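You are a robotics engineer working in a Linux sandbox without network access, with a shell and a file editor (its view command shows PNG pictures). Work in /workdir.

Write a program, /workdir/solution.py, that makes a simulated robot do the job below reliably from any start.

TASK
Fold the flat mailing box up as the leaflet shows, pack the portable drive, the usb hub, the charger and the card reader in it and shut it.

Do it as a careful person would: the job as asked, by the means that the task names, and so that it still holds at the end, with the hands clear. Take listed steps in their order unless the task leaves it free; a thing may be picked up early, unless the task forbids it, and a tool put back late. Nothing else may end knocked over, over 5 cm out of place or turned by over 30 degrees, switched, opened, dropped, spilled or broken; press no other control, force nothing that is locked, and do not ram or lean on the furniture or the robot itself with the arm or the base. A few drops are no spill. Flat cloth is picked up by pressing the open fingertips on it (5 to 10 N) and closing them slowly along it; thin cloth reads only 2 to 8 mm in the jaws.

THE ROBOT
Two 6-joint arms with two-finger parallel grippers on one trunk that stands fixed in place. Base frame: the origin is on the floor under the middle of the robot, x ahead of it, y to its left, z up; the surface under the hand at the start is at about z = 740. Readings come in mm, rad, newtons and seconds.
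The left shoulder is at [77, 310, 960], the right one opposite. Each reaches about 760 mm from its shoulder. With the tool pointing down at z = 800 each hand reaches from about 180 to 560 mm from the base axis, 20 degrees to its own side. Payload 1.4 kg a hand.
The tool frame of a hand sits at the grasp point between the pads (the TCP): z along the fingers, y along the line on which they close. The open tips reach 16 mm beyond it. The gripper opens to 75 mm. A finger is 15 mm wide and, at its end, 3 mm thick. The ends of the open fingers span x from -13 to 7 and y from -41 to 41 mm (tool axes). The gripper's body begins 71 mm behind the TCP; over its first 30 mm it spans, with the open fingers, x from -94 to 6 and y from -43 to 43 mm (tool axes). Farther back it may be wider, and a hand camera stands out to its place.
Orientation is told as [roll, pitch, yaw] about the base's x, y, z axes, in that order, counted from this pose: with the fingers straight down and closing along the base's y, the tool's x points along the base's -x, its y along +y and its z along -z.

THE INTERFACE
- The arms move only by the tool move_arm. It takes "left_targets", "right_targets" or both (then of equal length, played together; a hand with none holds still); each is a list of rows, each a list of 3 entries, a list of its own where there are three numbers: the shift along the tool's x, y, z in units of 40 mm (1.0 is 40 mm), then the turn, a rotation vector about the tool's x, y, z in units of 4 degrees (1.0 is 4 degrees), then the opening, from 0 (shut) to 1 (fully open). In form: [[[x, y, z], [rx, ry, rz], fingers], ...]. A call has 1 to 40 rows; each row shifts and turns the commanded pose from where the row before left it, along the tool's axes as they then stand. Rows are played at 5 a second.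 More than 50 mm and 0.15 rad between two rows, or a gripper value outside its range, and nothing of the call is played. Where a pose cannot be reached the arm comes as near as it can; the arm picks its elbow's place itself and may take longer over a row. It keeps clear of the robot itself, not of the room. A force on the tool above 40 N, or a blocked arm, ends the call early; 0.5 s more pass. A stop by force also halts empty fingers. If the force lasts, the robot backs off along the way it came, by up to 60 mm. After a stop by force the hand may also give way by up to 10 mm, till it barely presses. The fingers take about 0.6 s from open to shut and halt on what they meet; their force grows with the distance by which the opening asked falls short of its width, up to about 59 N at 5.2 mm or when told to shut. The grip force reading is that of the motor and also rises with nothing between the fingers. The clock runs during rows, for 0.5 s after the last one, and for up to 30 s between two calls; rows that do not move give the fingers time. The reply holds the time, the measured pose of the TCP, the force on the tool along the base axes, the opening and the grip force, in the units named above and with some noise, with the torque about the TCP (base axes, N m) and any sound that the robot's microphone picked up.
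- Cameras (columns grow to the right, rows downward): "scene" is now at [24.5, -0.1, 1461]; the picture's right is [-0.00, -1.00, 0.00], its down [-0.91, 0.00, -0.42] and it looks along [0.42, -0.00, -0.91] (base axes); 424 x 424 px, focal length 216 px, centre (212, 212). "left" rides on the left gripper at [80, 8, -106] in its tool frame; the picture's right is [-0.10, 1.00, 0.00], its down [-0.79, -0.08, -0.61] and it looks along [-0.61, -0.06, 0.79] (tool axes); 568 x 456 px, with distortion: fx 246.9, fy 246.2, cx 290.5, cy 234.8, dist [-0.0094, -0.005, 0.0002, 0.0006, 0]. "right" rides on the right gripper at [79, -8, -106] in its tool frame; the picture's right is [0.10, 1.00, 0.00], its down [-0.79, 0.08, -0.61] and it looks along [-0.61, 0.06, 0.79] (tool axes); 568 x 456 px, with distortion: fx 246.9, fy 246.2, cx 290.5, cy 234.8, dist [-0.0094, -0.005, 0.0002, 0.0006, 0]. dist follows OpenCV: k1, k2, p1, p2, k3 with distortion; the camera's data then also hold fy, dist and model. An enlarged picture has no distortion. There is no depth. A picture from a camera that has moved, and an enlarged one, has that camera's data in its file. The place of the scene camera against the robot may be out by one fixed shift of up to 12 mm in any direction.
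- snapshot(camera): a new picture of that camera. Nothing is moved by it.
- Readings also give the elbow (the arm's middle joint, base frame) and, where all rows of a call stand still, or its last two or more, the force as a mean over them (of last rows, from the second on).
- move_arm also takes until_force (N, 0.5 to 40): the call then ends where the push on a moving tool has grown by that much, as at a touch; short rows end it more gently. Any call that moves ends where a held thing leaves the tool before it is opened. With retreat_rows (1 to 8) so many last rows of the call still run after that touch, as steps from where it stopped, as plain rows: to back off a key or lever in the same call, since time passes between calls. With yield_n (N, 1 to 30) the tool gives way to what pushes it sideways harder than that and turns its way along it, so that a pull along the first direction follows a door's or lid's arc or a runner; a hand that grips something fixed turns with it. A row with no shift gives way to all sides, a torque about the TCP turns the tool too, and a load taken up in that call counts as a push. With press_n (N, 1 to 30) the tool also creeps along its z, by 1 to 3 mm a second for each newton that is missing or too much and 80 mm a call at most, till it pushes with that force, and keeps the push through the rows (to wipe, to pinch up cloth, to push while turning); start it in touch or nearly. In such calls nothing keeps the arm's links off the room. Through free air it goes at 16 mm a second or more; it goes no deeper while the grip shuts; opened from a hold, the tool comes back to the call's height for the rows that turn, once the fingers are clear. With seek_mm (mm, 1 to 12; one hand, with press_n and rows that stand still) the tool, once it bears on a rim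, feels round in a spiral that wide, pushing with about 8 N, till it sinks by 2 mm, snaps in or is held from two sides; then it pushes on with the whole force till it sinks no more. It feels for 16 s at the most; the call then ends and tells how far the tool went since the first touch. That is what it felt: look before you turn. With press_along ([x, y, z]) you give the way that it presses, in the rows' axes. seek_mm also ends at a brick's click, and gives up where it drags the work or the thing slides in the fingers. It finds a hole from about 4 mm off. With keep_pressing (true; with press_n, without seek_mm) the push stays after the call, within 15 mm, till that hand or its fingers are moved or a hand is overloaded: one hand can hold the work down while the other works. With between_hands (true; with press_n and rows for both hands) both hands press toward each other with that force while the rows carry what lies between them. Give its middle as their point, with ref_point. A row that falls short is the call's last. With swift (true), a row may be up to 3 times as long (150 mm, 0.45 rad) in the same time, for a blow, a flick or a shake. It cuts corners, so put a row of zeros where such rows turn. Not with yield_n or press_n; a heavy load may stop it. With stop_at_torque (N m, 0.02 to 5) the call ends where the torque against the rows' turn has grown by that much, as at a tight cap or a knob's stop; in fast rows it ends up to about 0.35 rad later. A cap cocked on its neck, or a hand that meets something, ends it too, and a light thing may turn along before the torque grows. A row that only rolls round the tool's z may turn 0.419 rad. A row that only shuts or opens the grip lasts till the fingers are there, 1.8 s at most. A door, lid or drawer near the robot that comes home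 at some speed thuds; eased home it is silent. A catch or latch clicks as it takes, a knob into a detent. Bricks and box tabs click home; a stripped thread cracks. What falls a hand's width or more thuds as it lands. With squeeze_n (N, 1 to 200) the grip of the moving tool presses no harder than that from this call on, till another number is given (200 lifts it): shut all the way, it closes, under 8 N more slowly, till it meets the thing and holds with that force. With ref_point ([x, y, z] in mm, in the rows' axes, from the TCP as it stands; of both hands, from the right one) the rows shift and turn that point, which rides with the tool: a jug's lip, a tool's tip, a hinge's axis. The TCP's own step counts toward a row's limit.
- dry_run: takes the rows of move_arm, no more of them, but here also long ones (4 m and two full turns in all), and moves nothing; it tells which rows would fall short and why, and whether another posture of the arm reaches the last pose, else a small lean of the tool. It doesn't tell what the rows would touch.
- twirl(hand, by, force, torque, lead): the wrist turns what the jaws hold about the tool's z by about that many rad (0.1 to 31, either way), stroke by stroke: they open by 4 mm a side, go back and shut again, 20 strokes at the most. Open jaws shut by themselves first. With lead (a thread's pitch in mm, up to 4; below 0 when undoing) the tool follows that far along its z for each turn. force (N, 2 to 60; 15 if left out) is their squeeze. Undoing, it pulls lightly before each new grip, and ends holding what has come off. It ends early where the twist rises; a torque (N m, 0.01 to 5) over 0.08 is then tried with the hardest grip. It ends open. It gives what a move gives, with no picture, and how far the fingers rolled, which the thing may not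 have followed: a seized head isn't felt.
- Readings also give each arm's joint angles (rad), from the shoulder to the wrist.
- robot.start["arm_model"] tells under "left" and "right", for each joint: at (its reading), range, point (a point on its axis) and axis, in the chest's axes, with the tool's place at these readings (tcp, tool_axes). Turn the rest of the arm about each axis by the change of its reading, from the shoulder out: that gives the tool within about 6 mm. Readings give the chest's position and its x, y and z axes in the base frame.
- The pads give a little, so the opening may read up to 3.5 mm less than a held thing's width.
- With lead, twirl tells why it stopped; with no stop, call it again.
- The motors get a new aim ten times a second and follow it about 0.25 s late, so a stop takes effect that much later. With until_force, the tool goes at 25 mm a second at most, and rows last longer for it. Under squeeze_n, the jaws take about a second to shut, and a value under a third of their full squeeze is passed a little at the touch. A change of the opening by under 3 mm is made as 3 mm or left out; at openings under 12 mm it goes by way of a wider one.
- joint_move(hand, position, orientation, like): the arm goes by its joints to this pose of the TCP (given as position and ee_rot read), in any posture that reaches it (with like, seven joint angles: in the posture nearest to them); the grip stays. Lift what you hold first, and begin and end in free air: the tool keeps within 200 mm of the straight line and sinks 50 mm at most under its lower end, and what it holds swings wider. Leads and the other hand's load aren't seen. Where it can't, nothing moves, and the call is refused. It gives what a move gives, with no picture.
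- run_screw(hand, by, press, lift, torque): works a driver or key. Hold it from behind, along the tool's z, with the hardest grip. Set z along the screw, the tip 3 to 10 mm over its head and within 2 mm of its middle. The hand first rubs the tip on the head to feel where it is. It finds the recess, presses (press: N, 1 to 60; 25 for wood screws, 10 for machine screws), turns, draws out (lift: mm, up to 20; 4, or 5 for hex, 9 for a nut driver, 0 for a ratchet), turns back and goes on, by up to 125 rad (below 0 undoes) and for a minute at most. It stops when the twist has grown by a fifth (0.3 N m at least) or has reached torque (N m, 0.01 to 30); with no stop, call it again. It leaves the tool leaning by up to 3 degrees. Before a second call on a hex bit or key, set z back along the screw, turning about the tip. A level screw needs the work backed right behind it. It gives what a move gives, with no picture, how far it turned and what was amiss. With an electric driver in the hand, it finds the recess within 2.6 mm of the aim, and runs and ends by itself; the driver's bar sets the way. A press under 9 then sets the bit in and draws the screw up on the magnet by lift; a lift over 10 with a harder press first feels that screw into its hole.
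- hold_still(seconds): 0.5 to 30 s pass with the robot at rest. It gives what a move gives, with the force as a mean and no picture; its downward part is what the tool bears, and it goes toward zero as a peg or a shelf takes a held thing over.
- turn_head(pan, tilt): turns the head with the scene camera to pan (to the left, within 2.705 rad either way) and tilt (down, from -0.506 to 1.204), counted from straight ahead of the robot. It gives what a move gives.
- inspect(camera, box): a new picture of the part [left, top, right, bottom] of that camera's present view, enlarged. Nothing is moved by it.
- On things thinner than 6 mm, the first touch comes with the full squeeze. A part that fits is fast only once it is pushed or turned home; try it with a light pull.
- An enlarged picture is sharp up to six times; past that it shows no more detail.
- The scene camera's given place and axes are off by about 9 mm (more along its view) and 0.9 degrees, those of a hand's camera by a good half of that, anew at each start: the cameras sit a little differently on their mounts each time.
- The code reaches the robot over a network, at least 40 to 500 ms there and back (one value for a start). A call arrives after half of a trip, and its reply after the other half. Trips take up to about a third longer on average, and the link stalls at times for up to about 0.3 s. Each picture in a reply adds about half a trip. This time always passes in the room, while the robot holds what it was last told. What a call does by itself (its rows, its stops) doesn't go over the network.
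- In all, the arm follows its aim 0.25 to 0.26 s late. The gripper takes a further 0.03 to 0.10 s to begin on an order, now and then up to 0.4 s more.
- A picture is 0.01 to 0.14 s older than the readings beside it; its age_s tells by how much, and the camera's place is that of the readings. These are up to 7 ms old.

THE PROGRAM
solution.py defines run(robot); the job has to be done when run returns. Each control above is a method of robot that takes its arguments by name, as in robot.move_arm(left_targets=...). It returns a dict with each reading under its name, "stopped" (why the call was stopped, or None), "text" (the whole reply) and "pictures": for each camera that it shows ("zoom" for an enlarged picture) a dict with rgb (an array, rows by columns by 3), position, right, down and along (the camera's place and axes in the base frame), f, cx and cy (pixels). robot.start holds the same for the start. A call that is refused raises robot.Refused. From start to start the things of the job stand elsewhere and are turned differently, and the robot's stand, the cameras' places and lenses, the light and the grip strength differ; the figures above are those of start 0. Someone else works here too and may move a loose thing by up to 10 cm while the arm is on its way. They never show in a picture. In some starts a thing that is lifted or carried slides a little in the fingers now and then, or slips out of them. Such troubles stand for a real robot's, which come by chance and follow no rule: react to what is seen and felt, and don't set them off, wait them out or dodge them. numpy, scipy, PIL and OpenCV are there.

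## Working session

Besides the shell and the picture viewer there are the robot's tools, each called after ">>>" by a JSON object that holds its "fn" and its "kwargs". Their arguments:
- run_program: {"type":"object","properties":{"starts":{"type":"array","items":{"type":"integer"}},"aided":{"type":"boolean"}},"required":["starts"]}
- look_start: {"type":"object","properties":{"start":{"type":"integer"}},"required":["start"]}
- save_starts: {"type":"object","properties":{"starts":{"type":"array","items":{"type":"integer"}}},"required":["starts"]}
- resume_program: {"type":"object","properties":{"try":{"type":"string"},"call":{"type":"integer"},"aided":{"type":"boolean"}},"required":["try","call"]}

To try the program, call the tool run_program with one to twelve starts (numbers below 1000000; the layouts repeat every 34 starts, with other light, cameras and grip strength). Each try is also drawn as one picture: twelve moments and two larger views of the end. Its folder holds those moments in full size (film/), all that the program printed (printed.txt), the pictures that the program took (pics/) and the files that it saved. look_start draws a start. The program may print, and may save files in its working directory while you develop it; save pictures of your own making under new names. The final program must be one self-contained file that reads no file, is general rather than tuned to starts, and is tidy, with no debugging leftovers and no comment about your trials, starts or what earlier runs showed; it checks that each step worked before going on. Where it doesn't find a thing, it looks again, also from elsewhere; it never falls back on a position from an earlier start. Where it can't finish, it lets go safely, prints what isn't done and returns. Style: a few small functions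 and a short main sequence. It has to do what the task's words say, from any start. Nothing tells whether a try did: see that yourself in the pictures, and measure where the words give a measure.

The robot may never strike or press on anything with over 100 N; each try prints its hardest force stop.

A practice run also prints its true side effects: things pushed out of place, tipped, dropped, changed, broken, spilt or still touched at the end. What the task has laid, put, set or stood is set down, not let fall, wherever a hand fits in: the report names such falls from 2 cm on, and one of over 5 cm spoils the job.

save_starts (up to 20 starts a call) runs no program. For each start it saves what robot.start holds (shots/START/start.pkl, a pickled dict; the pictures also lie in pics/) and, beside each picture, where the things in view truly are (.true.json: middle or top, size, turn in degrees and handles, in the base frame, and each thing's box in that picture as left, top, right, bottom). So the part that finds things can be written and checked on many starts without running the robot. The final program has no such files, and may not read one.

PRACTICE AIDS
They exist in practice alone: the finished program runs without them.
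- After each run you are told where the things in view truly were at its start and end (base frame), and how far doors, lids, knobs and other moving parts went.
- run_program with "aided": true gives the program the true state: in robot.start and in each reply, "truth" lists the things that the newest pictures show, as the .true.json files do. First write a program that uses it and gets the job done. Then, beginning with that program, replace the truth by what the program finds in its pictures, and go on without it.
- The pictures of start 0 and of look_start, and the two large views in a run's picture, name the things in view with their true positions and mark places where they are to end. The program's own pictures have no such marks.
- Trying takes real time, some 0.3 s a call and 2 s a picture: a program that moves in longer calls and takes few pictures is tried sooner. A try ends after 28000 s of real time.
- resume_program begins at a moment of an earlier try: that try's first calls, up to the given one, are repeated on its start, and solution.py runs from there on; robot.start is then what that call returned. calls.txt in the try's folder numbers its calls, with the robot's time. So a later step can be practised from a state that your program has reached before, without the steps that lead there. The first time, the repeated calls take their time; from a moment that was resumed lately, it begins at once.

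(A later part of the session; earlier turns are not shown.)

View /workdir/tmp/a.png

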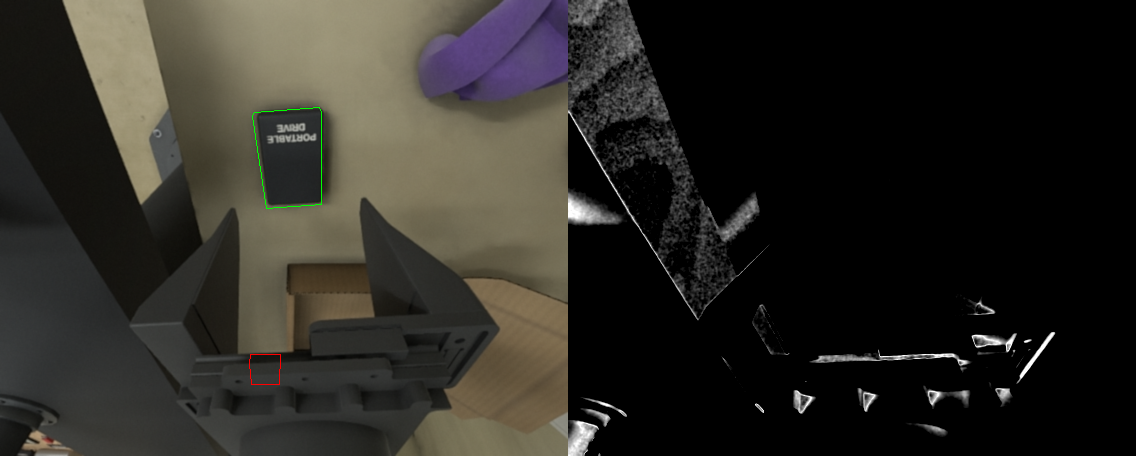

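```bash
cd /workdir; ls; wc -l src/*.py; cat src/a_base.py src/b_arm.py
```

```text
__pycache__
build.sh
cal.py
cal0.pkl
cal9.pkl
coll.py
dev.py
dry.py
evalfit.py
evalitems.py
evalplan.py
ex.py
fake.py
fake2.py
harness.py
last.sh
lay.py
lib.py
mont.py
pics
pr.sh
rp.sh
runs
shots
showfit.py
sol.py
solution.py
src
start0
steps.py
sub.py
t1.py
t10.py
t11.py
t2.py
t3.py
t4.py
t5.py
t6.py
t7.py
t8.py
t9.py
tmp
tv.py
vis.py
  139 src/a_base.py
  152 src/b_arm.py
  305 src/c_see.py
  164 src/d_rig.py
  181 src/e_calibrate.py
   89 src/f_hold.py
  249 src/g_tray.py
  249 src/h_items.py
  143 src/i_lid.py
   68 src/j_main.py
 1739 total
"""Fold the flat mailing box as the leaflet shows, pack the four devices in it and shut it.

Lengths are in mm, forces in N and angles in degrees (joint angles in rad). The box frame has its
origin on the table under the middle of the base panel, u towards the lid, v to the left and z up.
A hand, and the side of the box that it works on, is named by the sign of v.
"""
import itertools
from contextlib import suppress
from dataclasses import dataclass, field, replace
from functools import cached_property, lru_cache

import cv2
import numpy as np
from scipy.ndimage import convolve1d, map_coordinates, maximum_filter1d, minimum_filter1d
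from scipy.optimize import least_squares
from scipy.spatial import cKDTree
from scipy.spatial.transform import Rotation

LEFT, RIGHT = 1, -1
HANDS = {LEFT: 'left', RIGHT: 'right'}
TABLE = 740.0
CARD = 2.6
U, V, UP = np.eye(3)
DOWN = np.diag([-1.0, 1.0, -1.0])
TIP = np.array([0.0, 0.0, 16.0])
NO_FORCE = np.zeros(3)


class Trouble(Exception):
    """A step did not go as planned; the hands let go and the robot looks again."""


class GiveUp(Exception):
    """A step cannot be done; the message names it."""


# ------------------------------------------------------------------------------------ geometry

def vec(*values):
    return np.array(values, float)


def norm(x):
    return float(np.linalg.norm(x))


def cos_sin(angle):
    return np.cos(np.radians(angle)), np.sin(np.radians(angle))


def rot(axis, angle=1.0):
    """Rotation by the rotation vector axis * angle."""
    return cv2.Rodrigues(np.radians(np.asarray(axis, float) * angle))[0]


def turn_between(first, second):
    """Rotation vector from one set of axes to another, told in the first."""
    return np.degrees(Rotation.from_matrix(first.T @ second).as_rotvec())


def frame(place):
    """Origin and axes of a thing that stands on the table at (x, y, yaw)."""
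    return vec(place[0], place[1], TABLE), rot(UP, place[2])


def placed(place, points):
    origin, axes = frame(place)
    return origin + np.asarray(points, float) @ axes.T


def seen_from(place, points):
    origin, axes = frame(place)
    return (points - origin) @ axes


def tool(lean=0, pitch=0, yaw=0):
    """Axes of a hand that points down, its wrist leant towards +v and pitched towards +u."""
    return rot(U, -lean) @ rot(UP, yaw) @ rot(V, pitch) @ DOWN


def climb(score, start, steps, halvings):
    """Maximise a score one number at a time, with steps that shrink."""
    best, top = np.array(start, float), score(start)
    for scale in 0.5 ** np.arange(halvings + 1):
        for _ in range(8):
            before = top
            for step in np.r_[np.diag(steps), -np.diag(steps)] * scale:
                while (value := score(best + step)) > top:
                    best, top = best + step, value
            if top == before:
                break
    return best, top


@dataclass
class Aim:
    """Where the point `at` of a hand is to be, with what axes, opening and force on the work."""
    p: np.ndarray
    R: np.ndarray
    g: float = 0.0
    F: np.ndarray = field(default_factory=NO_FORCE.copy)
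    at: np.ndarray = field(default_factory=TIP.copy)

    def __post_init__(self):
        self.p, self.F, self.at = vec(*self.p), vec(*self.F), vec(*self.at)

    def but(self, **changes):
        if 'at' in changes and 'p' not in changes:
            changes['p'] = self.p + self.R @ (vec(*changes['at']) - self.at)
        return replace(self, **changes)

    def shifted(self, shift):
        return self.but(p=self.p + shift)

    def out_of(self, place):
        """The same aim in the base frame, if it is told in the frame of a place."""
        axes = frame(place)[1]
        return self.but(p=placed(place, self.p), R=axes @ self.R, F=axes @ self.F)

    def into(self, place):
        axes = frame(place)[1]
        return self.but(p=seen_from(place, self.p), R=axes.T @ self.R, F=axes.T @ self.F)


def interpolate(start, goals, step=30, turn=6, force_step=2.5):
    """Aims in small steps through goals; a goal is an aim, a dict of changes or a point."""
    way = [start]
    for goal in goals:
        if not isinstance(goal, Aim):
            goal = way[-1].but(**goal) if isinstance(goal, dict) else way[-1].but(p=goal)
        last = way[-1].but(at=goal.at)
        shift, spin, more = goal.p - last.p, turn_between(last.R, goal.R), goal.F - last.F
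        size = max(norm(shift) / step, norm(spin) / turn, norm(more) / force_step)
        count = max(1, int(np.ceil(size - 1e-6)))
        way += [goal.but(p=last.p + shift * k, R=last.R @ rot(spin, k), F=last.F + more * k)
                for k in np.arange(1, count + 1) / count]
    return way[1:]


# ------------------------------------------------------------------------------------ the arms

LOW = vec(-2.5, -1.536, 0.45, -1.536, -1.536, -2.059)
HIGH = vec(2.5, 2.059, 3.054, 1.536, 1.536, 2.059)
STIFFNESS = vec(80, 80, 80, 10, 10, 10) * 1000
FRICTION = np.radians([0.25, 0.7, 0.5, 0.35, 0.35, 0.3])
LINKS = (((20, 0, 0), V, 0), ((0, 0, 264), V, -90), ((245, 0, 60), V, -90),
         ((0, 0, -74), U, 0), ((0, 0, 0), UP, 0))
WRIST = vec(-44, 0, -166.3)
SHOULDER_PLATE = (163, 843)
# Likely size of an arm's errors: joint zeros, base shift and turn, camera shift and turn, sag.
ERROR_SIZE = np.r_[2, 2, 2, 6, 6, 6, 30, 30, 30, 1, 1, 1, 5, 5, 6, 0.8, 0.8, 0.8,
                   0.01, 0.15, 0.3, 1, 1, 1]


@lru_cache(maxsize=64)
def hand_balls(opening):
    """Balls (x, y, z, radius in tool axes) that outline the fingers, their body and the camera."""
    finger = [(x, opening / 2 + 1.5 + 0.1 * back, 15 - back, 2.5 + 0.1 * back)
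              for back in range(0, 81, 10) for x in np.linspace(4, -5 - back, 2 + back // 15)]
    body = [(x, y, -80, 9) for x in np.linspace(-86, -2, 6) for y in (7, 22, 37)]
    half = np.array(finger + body)
    return np.r_[half, half * [1, -1, 1, 1], [(82, 0, -108, 25), (45, 0, -130, 12)]]


class Arm:
    """Kinematics of one arm, the errors of its readings, and what it was last told."""

    def __init__(self, side, start):
        self.side, self.name = side, HANDS[side]
        self.base = vec(*start['chest position']) + vec(60, 300 * side, 0)
        self.errors = np.zeros(len(ERROR_SIZE))
        self.mount = View(start['pictures'][self.name]).pose_in(*self.read(start))
        self.take_up(start, start[self.name + '_opening'])

    def read(self, reply):
        axes = Rotation.from_euler('xyz', reply[self.name + '_ee_rot']).as_matrix() @ DOWN
        return vec(*reply[self.name + '_position']), axes

    def take_up(self, reply, opening):
        """Go on from the measured pose."""
        self.told = (*self.read(reply), min(opening, 75))
        self.rest_at(self.joints(*self.read(reply)))

    def rest_at(self, joints):
        p, axes = self.true_pose(joints)
        self.aim = Aim(p + axes @ TIP, axes, self.told[2])
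        self.last, self.drag = joints, np.zeros(6)

    def chain(self, joints):
        """Tool place, tool axes, joint points and joint axes."""
        p, turned = self.base, rot(UP, np.degrees(joints[0]))
        points, axes = [p], [UP]
        for (offset, axis, zero), angle in zip(LINKS, np.degrees(joints[1:])):
            p = p + turned @ offset
            points.append(p)
            axes.append(turned @ axis)
            turned = turned @ rot(axis, angle + zero)
        return p + turned @ WRIST, turned @ DOWN, np.array(points), np.array(axes)

    def joints(self, p, axes):
        """Joint angles for a tool pose; beyond reach the elbow comes out past its end."""
        wrist = p - axes @ DOWN @ WRIST - self.base
        swing = np.arctan2(wrist[1], wrist[0])
        hand = rot(UP, -np.degrees(swing)) @ axes @ DOWN
        pitch = np.arctan2(hand[0, 2], hand[2, 2])
        x, z = np.hypot(*wrist[:2]) - 20 + 74 * np.sin(pitch), wrist[2] + 74 * np.cos(pitch)
        upper, fore = 264, np.hypot(245, 60)
        bend = np.arccos(np.clip((x * x + z * z - upper ** 2 - fore ** 2) / (2 * upper * fore), -1, 1))
        lift = np.arctan2(x, z) - np.arctan2(fore * np.sin(bend), upper + fore * np.cos(bend))
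        elbow = bend + np.arctan2(60, 245)
        return vec(swing, lift, elbow, pitch - lift - elbow + np.pi,
                   np.arcsin(np.clip(-hand[1, 2], -1, 1)), np.arctan2(hand[1, 0], hand[1, 1]))

    def load(self, joints):
        """Gravity's torque on each joint (N m), less its usual value."""
        p, hand, points, axes = self.chain(joints)
        middles = [*(points[1:4] + points[2:5]) / 2, points[4] + 10 * hand[:, 2],
                   p + hand @ vec(-30, 0, -95)]
        levers = np.array(middles)[:, None] - points
        torques = (axes[:, 0] * levers[..., 1] - axes[:, 1] * levers[..., 0]) * np.tri(5, 6, 1)
        return -9.81e-3 * vec(1.4, 1.0, 0.45, 0.4, 0.75) @ torques - vec(0, 10, 5, 0, 0, 0)

    def true_pose(self, joints, errors=None, load=None):
        """Where the tool really is when the motors read these angles."""
        errors = self.errors if errors is None else errors
        load = self.load(joints) if load is None else load
        p, axes = self.chain(joints + np.radians(errors[:6] + errors[18:] * load))[:2]
        middle, skew = vec(400, 0, TABLE), rot(errors[9:12])
        return middle + skew @ (p - middle) + errors[6:9], skew @ axes

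    def true_mount(self, errors=None):
        errors = self.errors if errors is None else errors
        return self.mount[0] + errors[12:15], rot(errors[15:18]) @ self.mount[1]

    def true_camera(self, joints, errors=None, load=None):
        (p, axes), (at, looks) = self.true_pose(joints, errors, load), self.true_mount(errors)
        return p + axes @ at, axes @ looks

    def solve(self, aim):
        """Motor angles that put the hand at an aim, and how far beyond them its force lies."""
        middle, skew = vec(400, 0, TABLE), rot(self.errors[9:12])
        p = middle + skew.T @ (aim.p - aim.R @ aim.at - middle - self.errors[6:9])
        true = self.joints(p, skew.T @ aim.R)
        joints = true - np.radians(self.errors[:6] + self.errors[18:] * self.load(true))
        p, hand, points, axes = self.chain(joints)
        give = np.cross(axes, p + hand @ aim.at - points) @ aim.F / STIFFNESS
        room = min(np.min([joints - LOW, HIGH - joints, joints + give - LOW, HIGH - joints - give]),
                   true[2] - LOW[2])
        return joints, give, room

    def can(self, aim, spare=0.06):
        """Whether the joints reach an aim with the hand clear of the robot's shoulder plate."""
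        joints, give, room = self.solve(aim)
        if room < spare:
            return False
        (p, axes), balls = self.chain(joints + give)[:2], hand_balls(aim.g)
        x, _, z = (p + balls[:, :3] @ axes.T).T
        return not np.any((x - balls[:, 3] < SHOULDER_PLATE[0]) & (z - balls[:, 3] < SHOULDER_PLATE[1]))

    def commands(self, way):
        """Poses to tell for a row of aims, making up for the joints' softness and friction."""
        solved = [self.solve(aim) for aim in way]
        if min(room for _, _, room in solved) < 0.02:
            raise Trouble(f'the {self.name} hand cannot reach')
        poses = []
        for aim, (joints, give, _) in zip(way, solved):
            self.drag = np.clip(self.drag + 4 * (joints - self.last), -FRICTION, FRICTION)
            self.last, self.aim = joints, aim
            poses.append((*self.chain(joints + give + self.drag)[:2], aim.g))
        return poses

    def swing(self, joints, opening):
        """Poses to tell for going straight by the joints."""
        start = self.joints(*self.told[:2])
        travel = norm(self.chain(joints)[0] - self.told[0])
        count = int(max(np.abs(joints - start).max() / 0.08, travel / 38)) + 1
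        return [(*self.chain(start + (joints - start) * (k + 1) / count)[:2], opening)
                for k in range(count)]

    def rows(self, poses):
        """Rows of move_arm through poses, each with the pose that it ends in."""
        rows, (p, axes, _) = [], self.told
        for goal, goal_axes, opening in poses:
            for aim in interpolate(Aim(p, axes), [Aim(goal, goal_axes)], step=48, turn=8.4):
                row = [(axes.T @ (aim.p - p) / 40).tolist(), (turn_between(axes, aim.R) / 4).tolist(),
                       float(np.clip(opening / 75, 0, 1))]
                p, axes = aim.p, aim.R
                rows.append((row, (p, axes, opening)))
        return rows
```

```bash
cd /workdir; cat src/c_see.py src/d_rig.py
```

```text
# ------------------------------------------------------------------------------------ pictures

CARD_HUE = 0.105


class View:
    """A picture, its camera, and its colours as log(red/green), log(blue/green), log(light)."""

    def __init__(self, picture):
        self.picture = picture
        left, _, right = np.linalg.svd(vec(picture['right'], picture['down'], picture['along']).T)
        self.camera = vec(*picture['position']), left @ right
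        rgb = cv2.GaussianBlur(picture['rgb'].astype(np.float32), (0, 0), 0.8) + 1
        self.light = rgb.mean(2)
        self.colour = np.log(np.dstack([rgb[..., 0] / rgb[..., 1], rgb[..., 2] / rgb[..., 1], self.light]))

    def pose_in(self, p, axes):
        return axes.T @ (self.camera[0] - p), axes.T @ self.camera[1]

    def project(self, points, camera=None):
        at, axes = camera or self.camera
        local, picture = (points - at) @ axes, self.picture
        x, y = (local[..., k] / np.maximum(local[..., 2], 1) for k in (0, 1))
        if 'dist' in picture:
            k1, k2, p1, p2, k3 = picture['dist']
            r2 = np.minimum(x * x + y * y, 4)
            bulge = 1 + k1 * r2 + k2 * r2 ** 2 + k3 * r2 ** 3
            x, y = (x * bulge + 2 * p1 * x * y + p2 * (r2 + 2 * x * x),
                    y * bulge + p1 * (r2 + 2 * y * y) + 2 * p2 * x * y)
        return np.stack([picture['cx'] + picture['f'] * x - 0.5,
                         picture['cy'] + picture.get('fy', picture['f']) * y - 0.5], -1)

    @cached_property
    def table_colour(self):
        grid = np.stack(np.meshgrid(np.arange(270, 640, 6), np.arange(-280, 280, 6), [TABLE]), -1)
        pixels = self.project(grid.reshape(-1, 3))
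        colours = np.stack([sample(self.colour[..., k], pixels) for k in range(3)], -1)
        colours = colours[colours[:, 1] < np.nanpercentile(colours[:, 1], 40) + 0.13]
        near = abs(colours[:, 0] - np.percentile(colours[:, 0], 20)) < 0.03
        return np.median(colours[near], 0).astype(np.float32)

    @cached_property
    def tones(self):
        return self.colour - self.table_colour

    def cover(self, solids, shape, scale=1):
        """Mask of the pixels that convex solids (given by their corners) cover."""
        mask = np.zeros(shape, np.uint8)
        pixels = np.int32(np.round(((self.project(np.concatenate(solids)) + 0.5) * scale - 0.5) * 16))
        for corners in np.split(pixels, np.cumsum([len(solid) for solid in solids])[:-1]):
            cv2.fillConvexPoly(mask, cv2.convexHull(corners), 1, cv2.LINE_8, 4)
        return mask


def sample(image, pixels, outside=np.nan):
    return map_coordinates(image, [pixels[..., 1], pixels[..., 0]], order=1, cval=outside)


def masked_sum(image, mask):
    return cv2.mean(image, mask)[0] * cv2.countNonZero(mask)


def match(likeness, mask, ring=7):
    """How well a mask fits a map of likeness (1 for, -1 against), near its rim: 1 at best."""
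    disc = np.ones((2 * ring + 1,) * 2, np.uint8)
    inner, outer = mask - cv2.erode(mask, disc), cv2.dilate(mask, disc) - mask
    return (cv2.mean(likeness, inner)[0] - cv2.mean(likeness, outer)[0]) / 2


CELL = 4
GRID = np.stack(np.meshgrid(np.arange(0, 950, CELL), np.arange(-550, 550, CELL), [TABLE], indexing='ij'), -1)[:, :, 0]


def from_above(view, image, height=0, outside=-1):
    """An image of a view, laid out on the grid of the table."""
    return np.float32(sample(image, view.project(GRID + height * UP), outside))


def grid_mask(outline, origin=GRID[0, 0], shape=GRID.shape[:2]):
    corners = np.round((outline[:, :2] - origin[:2])[:, ::-1] / CELL * 16)
    return cv2.fillPoly(np.zeros(shape, np.uint8), [np.int32(corners)], 1, shift=4)


def stamp(outline, yaw):
    """Mask of a turned outline, with its origin in the middle."""
    half = int(np.linalg.norm(outline, axis=1).max() / CELL) + 7
    return grid_mask(outline @ rot(UP, yaw)[:2, :2].T, -CELL * vec(half, half), (2 * half + 1,) * 2)


def search_table(likeness, outline, yaws):
    """The place on the grid where an outline fits a map of likeness best, and how well it fits."""
    found, disc = [], np.ones((9, 9), np.uint8)
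    for yaw in yaws:
        mask = stamp(outline, yaw)
        inner, outer = mask - cv2.erode(mask, disc), cv2.dilate(mask, disc) - mask
        pattern = np.float32((mask / mask.sum() + inner / inner.sum()) / 4 - outer / outer.sum() / 2)
        scores = cv2.filter2D(likeness, -1, pattern, borderType=cv2.BORDER_REPLICATE)
        best = np.unravel_index(scores.argmax(), scores.shape)
        found.append((scores[best], *GRID[best][:2], yaw))
    return vec(*max(found)[1:]), max(found)[0]


def card_map(view):
    """1 where a picture shows card, -1 where it shows table, 0 where it shows something else."""
    hue, blue, light = np.moveaxis(view.tones, -1, 0)
    plain = (light > -1.1) & (hue < 0.36) & (hue > -0.2) & ((blue < 0.1) | (light > -0.4) & (hue < 0.04))
    return np.float32(np.clip((hue / CARD_HUE - 0.5) * 3, -1, 1) * plain)


def dark_lines(view):
    """0 to 1: how much a pixel looks like the dark cut edge of corrugated card."""
    light = view.colour[..., 2]
    ridge = cv2.morphologyEx(light, cv2.MORPH_BLACKHAT, np.ones((7, 7), np.uint8))
    return np.clip(cv2.GaussianBlur(ridge, (0, 0), 1.0) / 0.3, 0, 1)


# ------------------------------------------------------------------------------------ the box

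def mirrored(half):
    return half + [(u, -v) for u, v in reversed(half)]


def make_panels():
    """Name: (parent, a point of the crease, the way it points when flat, outline)."""
    panels = {
        'base': (None, (0, 0), U, mirrored([(71.6, 101.6), (-71.6, 101.6)])),
        'front': ('base', (-71.6, 0), -U, mirrored([(-71.6, 102), (-116.6, 102)])),
        'top': ('front', (-116.6, 0), -U, mirrored([(-116.6, 98.5), (-123.3, 98.5)])),
        'inner': ('top', (-123.3, 0), -U, mirrored([(-123.3, 98.5), (-165.5, 96)])),
        'back': ('base', (71.6, 0), U, mirrored([(71.6, 101.5), (117, 101.5)])),
        'lid': ('back', (117, 0), U, mirrored([(117, 98), (251, 98)])),
        'tuck': ('lid', (251, 0), U, mirrored([(251, 92), (289, 82)]))}
    sided = {
        'side': ('base', (0, 101.6), V, [(-68.2, 101.6), (-68.2, 146.7), (68.2, 146.7), (68.2, 101.6)]),
        'front ear': ('side', (-68.2, 0), -U,
                      [(-68.2, 103.5), (-127.5, 103.5), (-127.5, 134), (-108, 145), (-68.2, 145)]),
        'back ear': ('side', (68.2, 0), U, [(68.2, 104), (122, 105), (122, 135), (104, 145), (68.2, 145)]),
        'wing': ('lid', (0, 97), V, [(123, 97), (124, 102), (129.5, 109.5), (139, 118), (152, 127),
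                                     (165, 134.5), (231, 134.5), (245, 97)])}
    for side, (name, (parent, point, out, outline)) in itertools.product(HANDS, sided.items()):
        panels[name, side] = ((parent, side) if parent == 'side' else parent, (point[0], side * point[1]),
                              out * [1, side, 1], [(u, side * v) for u, v in outline])
    return {name: (parent, vec(*point, CARD / 2), np.cross(out, UP),
                   np.array([(u, v, CARD / 2) for u, v in outline]))
            for name, (parent, point, out, outline) in panels.items()}


PANELS = make_panels()
FOLD_LIMITS = dict(front=92, top=95, inner=110, back=92, lid=95, tuck=105)
# The left half of the flat blank's outline.
BLANK = [(289, 0), (289, 82), (251, 91.5), (251, 98), (245, 98), (231, 134.5), (165, 134.5), (152, 127),
         (139, 118), (129.5, 109.5), (124, 102), (123, 98), (122, 105), (122, 135), (104, 145), (69, 145),
         (69, 146.7), (-69, 146.7), (-69, 145), (-108, 145), (-127.5, 134), (-127.5, 103.5), (-118, 102.5),
         (-118, 98.5), (-165, 96), (-165, 0)]
# Corners of the cut edges that show as dark lines on a panel that stands.
CUT_EDGES = {'side': (1, 2), 'front ear': (2, 3, 4), 'back ear': (2, 3, 4), 'wing': (2, 3, 4, 5, 6, 7)}


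def blank_outline(place):
    """Points along the flat blank's upper edge, and the outward normals there."""
    points, normals = [], []
    for start, end in zip(np.array(BLANK[:-1]), np.array(BLANK[1:])):
        length = norm(end - start)
        if length >= 9:
            along = (end - start) / length
            for s, side in itertools.product(np.linspace(2.5, length - 2.5, int(length / 4)), HANDS):
                u, v = start + along * s
                points.append((u, side * v, CARD))
                normals.append((along[1], -side * along[0], 0))
    return placed(place, points), np.array(normals) @ frame(place)[1].T


def along_line(corners, spacing):
    return np.concatenate([np.linspace(a, b, int(norm(b - a) / spacing) + 2)[:-1]
                           for a, b in zip(corners[:-1], corners[1:])])


class Box:
    """Where the box stands and how far each of its creases is folded."""

    def __init__(self, place, folds=None):
        self.place = vec(*place)
        self.folds = dict.fromkeys(PANELS, 0.0) | (folds or {})

    def poses(self):
        """For each panel, the turn and shift that take it from the flat blank to the base frame."""
        poses = {None: frame(self.place)[::-1]}
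        for name, (parent, point, axis, _) in PANELS.items():
            turned, shift = poses[parent]
            folded = turned @ rot(axis, self.folds[name])
            poses[name] = folded, shift + (turned - folded) @ point
        return poses

    def solids(self, poses=None):
        poses, half = poses or self.poses(), UP * CARD / 2
        return [np.r_[outline + half, outline - half] @ poses[name][0].T + poses[name][1]
                for name, (_, _, _, outline) in PANELS.items()]

    def points(self):
        """Points all over the panels."""
        sheets = [along_line(np.r_[solid, solid[:1]][:len(solid) // 2 + 1] * k + (1 - k) * solid.mean(0), 7)
                  for solid in self.solids() for k in np.linspace(0.1, 1, 7)]
        return np.concatenate(sheets)

    def cut_edges(self, view, poses, names):
        """Pixels along those cut edges of the side walls and the panels named that face the camera."""
        pixels = [np.zeros((0, 2))]
        for name, edge in EDGE_POINTS.items():
            turned, shift = poses[name]
            points = edge @ turned.T + shift
            sight = view.camera[0] - points[0]
            if (name in names or name[0] == 'side') and abs(turned[:, 1] @ sight) > 0.6 * norm(sight):
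                pixels.append(view.project(points))
        return np.concatenate(pixels)

    def fit(self, view, unknown=(), moved=False):
        """Fit the place, and the folds named unknown, to a picture; tell how well it fits."""
        cards, lines = cv2.resize(card_map(view), None, fx=2, fy=2), dark_lines(view)
        names = list(unknown)

        def score(numbers):
            if any(angle > FOLD_LIMITS.get(name, 130) for name, angle in zip(names, numbers[3:])):
                return -np.inf
            box = Box(numbers[:3], self.folds | dict(zip(names, numbers[3:])))
            poses = box.poses()
            outline = masked_sum(cards, view.cover(box.solids(poses), cards.shape, 2))
            return outline + 25 * sample(lines, box.cut_edges(view, poses, names), 0).sum()

        numbers = np.r_[self.place, [self.folds[name] for name in names]]
        numbers[:3] = climb(lambda place: score(np.r_[place, numbers[3:]]), numbers[:3],
                            vec(8, 8, 3) * (4 if moved else 1), 4 if moved else 2)[0]
        for k in range(3, len(numbers)):
            tries = [np.r_[numbers[:k], angle, numbers[k + 1:]] for angle in np.arange(-48 * ('ear' in names[k - 3][0]), 121, 4)]
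            numbers = max([numbers] + tries, key=score)
        numbers = climb(score, numbers, [2, 2, 0.8] + [4] * len(names), 3)[0]
        self.place = numbers[:3]
        self.folds.update(zip(names, numbers[3:]))
        return match(cards, view.cover(self.solids(), cards.shape, 2), 12)


EDGE_POINTS = {(name, side): along_line(PANELS[name, side][3][list(corners)], 3)
               for name, corners in CUT_EDGES.items() for side in HANDS}


# ------------------------------------------------------------------------------------ the devices

def rectangle(length, width):
    return np.array(mirrored([(length / 2, width / 2), (-length / 2, width / 2)]))


@dataclass(frozen=True)
class Device:
    """A thing to pack: its size, its colour against the table's, and its place in the box."""
    name: str
    length: float
    width: float
    height: float
    tone: tuple
    slot: tuple

    def outline(self):
        return rectangle(self.length, self.width)

    def solid(self, place):
        return placed(place, [(*corner, z) for z in (0, self.height) for corner in self.outline()])

    def mask(self, *places):
        """The cells of the table's grid that it covers at a place, or on the straight way between two."""
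        corners = np.concatenate([self.solid(place)[:4, :2] for place in places])
        return grid_mask(cv2.convexHull(np.float32(corners))[:, 0]) > 0

    def points(self, place):
        across = [np.linspace(-size / 2, size / 2, int(size / 6) + 2) for size in (self.length, self.width)]
        return placed(place, np.stack(np.meshgrid(*across, (2, 9, self.height)), -1).reshape(-1, 3))

    def likeness(self, view):
        """1 where a picture has the device's colour and -1 where it has not."""
        tones, tone = view.tones[..., :len(self.tone)], vec(*self.tone)
        share = tones @ tone / (tone @ tone)
        astray = np.linalg.norm(tones - share[..., None] * tone, axis=-1) / norm(tone)
        likeness = np.clip(6 * (share - 0.45), -1, 1) - np.clip(10 * (astray / np.maximum(share, 1) - 0.18), 0, 2)
        return np.float32(np.maximum(likeness, -1))

    def find(self, view, near=None):
        """Its place in a picture, searched for all over unless it is known nearly, and how well it fits."""
        likeness, start = self.likeness(view), near
        if near is None:
            start = search_table(from_above(view, likeness, self.height), self.outline(), range(0, 180, 15))[0]
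        likeness = cv2.resize(likeness, None, fx=2, fy=2)

        def mask(place):
            return view.cover([self.solid(place)], likeness.shape, 2)

        place = climb(lambda place: masked_sum(likeness, mask(place)), start, (4, 4, 6), 3)[0]
        pixels = view.project(self.solid(place))
        is_whole = np.all((pixels > 5) & (pixels < np.subtract(view.light.shape[::-1], 5)))
        return place, match(likeness, mask(place), 10) * (is_whole or near is not None)


DEVICES = (Device('portable drive', 84, 54, 17, (-0.08, 0.21, -0.92), (6, 54, 0)),
           Device('usb hub', 86, 32, 18, (0.83, 0.14), (6, -1, 0)),
           Device('charger', 52, 40, 20, (-0.84, 0.2), (33, -55, 90)),
           Device('card reader', 66, 40, 16, (0.49, -0.53), (-22, -58, 90)))


# ------------------------------------------------------------------------------------ the robot

WORLD = vec(0, 0, 0)


class Rig:
    """The robot and the box. Aims are told in the box frame unless another place is given."""

    def __init__(self, robot):
        self.robot, self.reply = robot, robot.start
        self.arms = {side: Arm(side, robot.start) for side in HANDS}
        self.box = Box(WORLD)
        self.scene = View(robot.start['pictures']['scene'])
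        self.scene_fix = np.zeros(3), np.eye(3)
        self.clicks = 0

    def joints(self, side):
        return self.arms[side].joints(*self.arms[side].read(self.reply))

    def opening(self, side):
        return self.reply[HANDS[side] + '_opening']

    def aim(self, side):
        return self.arms[side].aim.into(self.box.place)

    def tip(self, side):
        """Where the aimed point of a hand has got to."""
        p, axes = self.arms[side].true_pose(self.joints(side))
        return seen_from(self.box.place, p + axes @ self.arms[side].aim.at)

    def can(self, side, *aims):
        return all(self.arms[side].can(aim.out_of(self.box.place)) for aim in aims)

    def first_reachable(self, side, aims, rise=60):
        for aim in aims:
            if self.can(side, aim, aim.but(p=aim.p + rise * UP, F=NO_FORCE)):
                return aim
        raise Trouble(f'the {HANDS[side]} hand cannot reach')

    def play(self, poses, **options):
        """Move hands through poses; one that has fewer rows waits at its last."""
        rows = {side: self.arms[side].rows(own) for side, own in poses.items()}
        count = max(map(len, rows.values()))
        for own in rows.values():
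            (_, _, fingers), end = own[-1]
            own += [([[0, 0, 0], [0, 0, 0], fingers], end)] * (count - len(own))
        for first in range(0, count, 40):
            targets = {}
            for side, own in rows.items():
                targets[HANDS[side] + '_targets'] = [row for row, _ in own[first:first + 40]]
                self.arms[side].told = own[first:first + 40][-1][1]
            self.reply = self.robot.move_arm(**targets, **options)
            self.clicks += self.reply['text'].count('click')
            halted = [arm for arm in self.arms.values()
                      if self.reply['stopped'] or f'{arm.name} hand out of reach' in self.reply['text']]
            for arm in halted:
                arm.take_up(self.reply, arm.told[2])
            if halted:
                raise Trouble(self.reply['stopped'] or 'a pose was out of reach')

    def move_both(self, goals, step=30, turn=6, force_step=2.5, slack=25, **options):
        """Take each hand through its goals, all in the same time."""
        ways = {side: interpolate(self.aim(side), own, step, turn, force_step) for side, own in goals.items()}
        count = max(map(len, ways.values()))
        ways = {side: [way[(k * len(way) - 1) // count].out_of(self.box.place) for k in range(1, count + 1)]
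                for side, way in ways.items()}
        self.play({side: self.arms[side].commands(way) for side, way in ways.items()}, **options)
        for side in goals:
            if norm(self.aim(side).p - self.tip(side)) > slack:
                raise Trouble(f'the {HANDS[side]} hand is not where it should be')

    def move(self, side, *goals, **options):
        self.move_both({side: goals}, **options)

    def swing_joints(self, goals):
        """Go by the joints, through free air; goals are pairs of joint angles and opening."""
        self.play({side: self.arms[side].swing(*goal) for side, goal in goals.items()})
        for side, (joints, _) in goals.items():
            self.arms[side].rest_at(joints)

    def swing(self, aims):
        solved = {side: self.arms[side].solve(aim.out_of(self.box.place)) for side, aim in aims.items()}
        if min(room for _, _, room in solved.values()) < 0.02:
            raise Trouble('a hand cannot reach')
        self.swing_joints({side: (solved[side][0], aim.g) for side, aim in aims.items()})
        for side, aim in aims.items():
            self.arms[side].aim = aim.out_of(self.box.place)

    def park(self, *sides):
        """Take the hands out of the scene camera's way."""
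        goals = {}
        for side in sides or HANDS:
            arm, home = self.arms[side], vec(250, 390 * side, 985)
            if norm(arm.told[0] - home) > 1:
                goals[side] = arm.joints(home, tool(yaw=20 * side)), arm.told[2]
        if goals:
            self.swing_joints(goals)

    def let_go(self):
        """Ease off, open what grips, draw back along the fingers and make the commands known again."""
        for side, arm in self.arms.items():
            p, axes = arm.read(self.reply)
            width = self.opening(side)
            opening = arm.told[2] if width < 1.5 else 75 if width < 20 else min(75, width + 12)
            back = p - 50 * axes[:, 2]
            way = [(p, axes, opening)] * 4 + [(back, axes, opening), (back + 70 * UP, axes, opening)]
            if p[2] < TABLE + 200:
                with suppress(Trouble):
                    self.play({side: way}, squeeze_n=200)
            with suppress(self.robot.Refused):
                self.reply = self.robot.joint_move(
                    hand=arm.name, position=self.reply[arm.name + '_position'],
                    orientation=self.reply[arm.name + '_ee_rot'], like=self.reply[arm.name + '_joint angles'])
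            arm.take_up(self.reply, opening)
        with suppress(Trouble):
            self.park()

    def scene_view(self, points=None):
        """A picture of the scene camera, enlarged to the points if any are given."""
        self.park()
        if points is None:
            view = self.scene = View(self.robot.snapshot(camera='scene')['pictures']['scene'])
        else:
            pixels, size = self.scene.project(points), len(self.scene.light)
            half = min(np.ptp(pixels, axis=0).max() / 2 + 12, size / 2)
            middle = np.clip((pixels.min(0) + pixels.max(0)) / 2, half, size - half)
            part = [int(x) for x in (*(middle - half), *(middle + half))]
            view = View(self.robot.inspect(camera='scene', box=part)['pictures']['zoom'])
        view.camera = view.camera[0] + self.scene_fix[0], self.scene_fix[1] @ view.camera[1]
        return view

    def hand_view(self, side):
        self.reply = self.robot.hold_still(seconds=0.5)
        view = View(self.robot.snapshot(camera=HANDS[side])['pictures'][HANDS[side]])
        view.camera = self.arms[side].true_camera(self.joints(side))
        return view

    def look(self, *unknown):
        """Find the box again, and the angles of the creases named."""
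        for wide in (False, True, False, False):
            before = Box(self.box.place, self.box.folds)
            view = self.scene_view(table_corners() if wide else np.concatenate(self.box.solids()))
            if self.box.fit(view, unknown, wide) < 0.45:
                self.box.place = before.place
                self.box.folds |= before.folds
            elif norm(self.box.place - before.place) < 25:
                return view
        raise GiveUp('finding the box')


def table_corners():
    return np.array(list(itertools.product((200, 700), (-410, 410), [TABLE])))


def attempt(rig, what, act, unknown=()):
    """Try a step, let go if it goes wrong, and look at the box afterwards."""
    try:
        act()
    except Trouble as trouble:
        print(f'{what}: {trouble}')
        rig.let_go()
    rig.look(*unknown)
```

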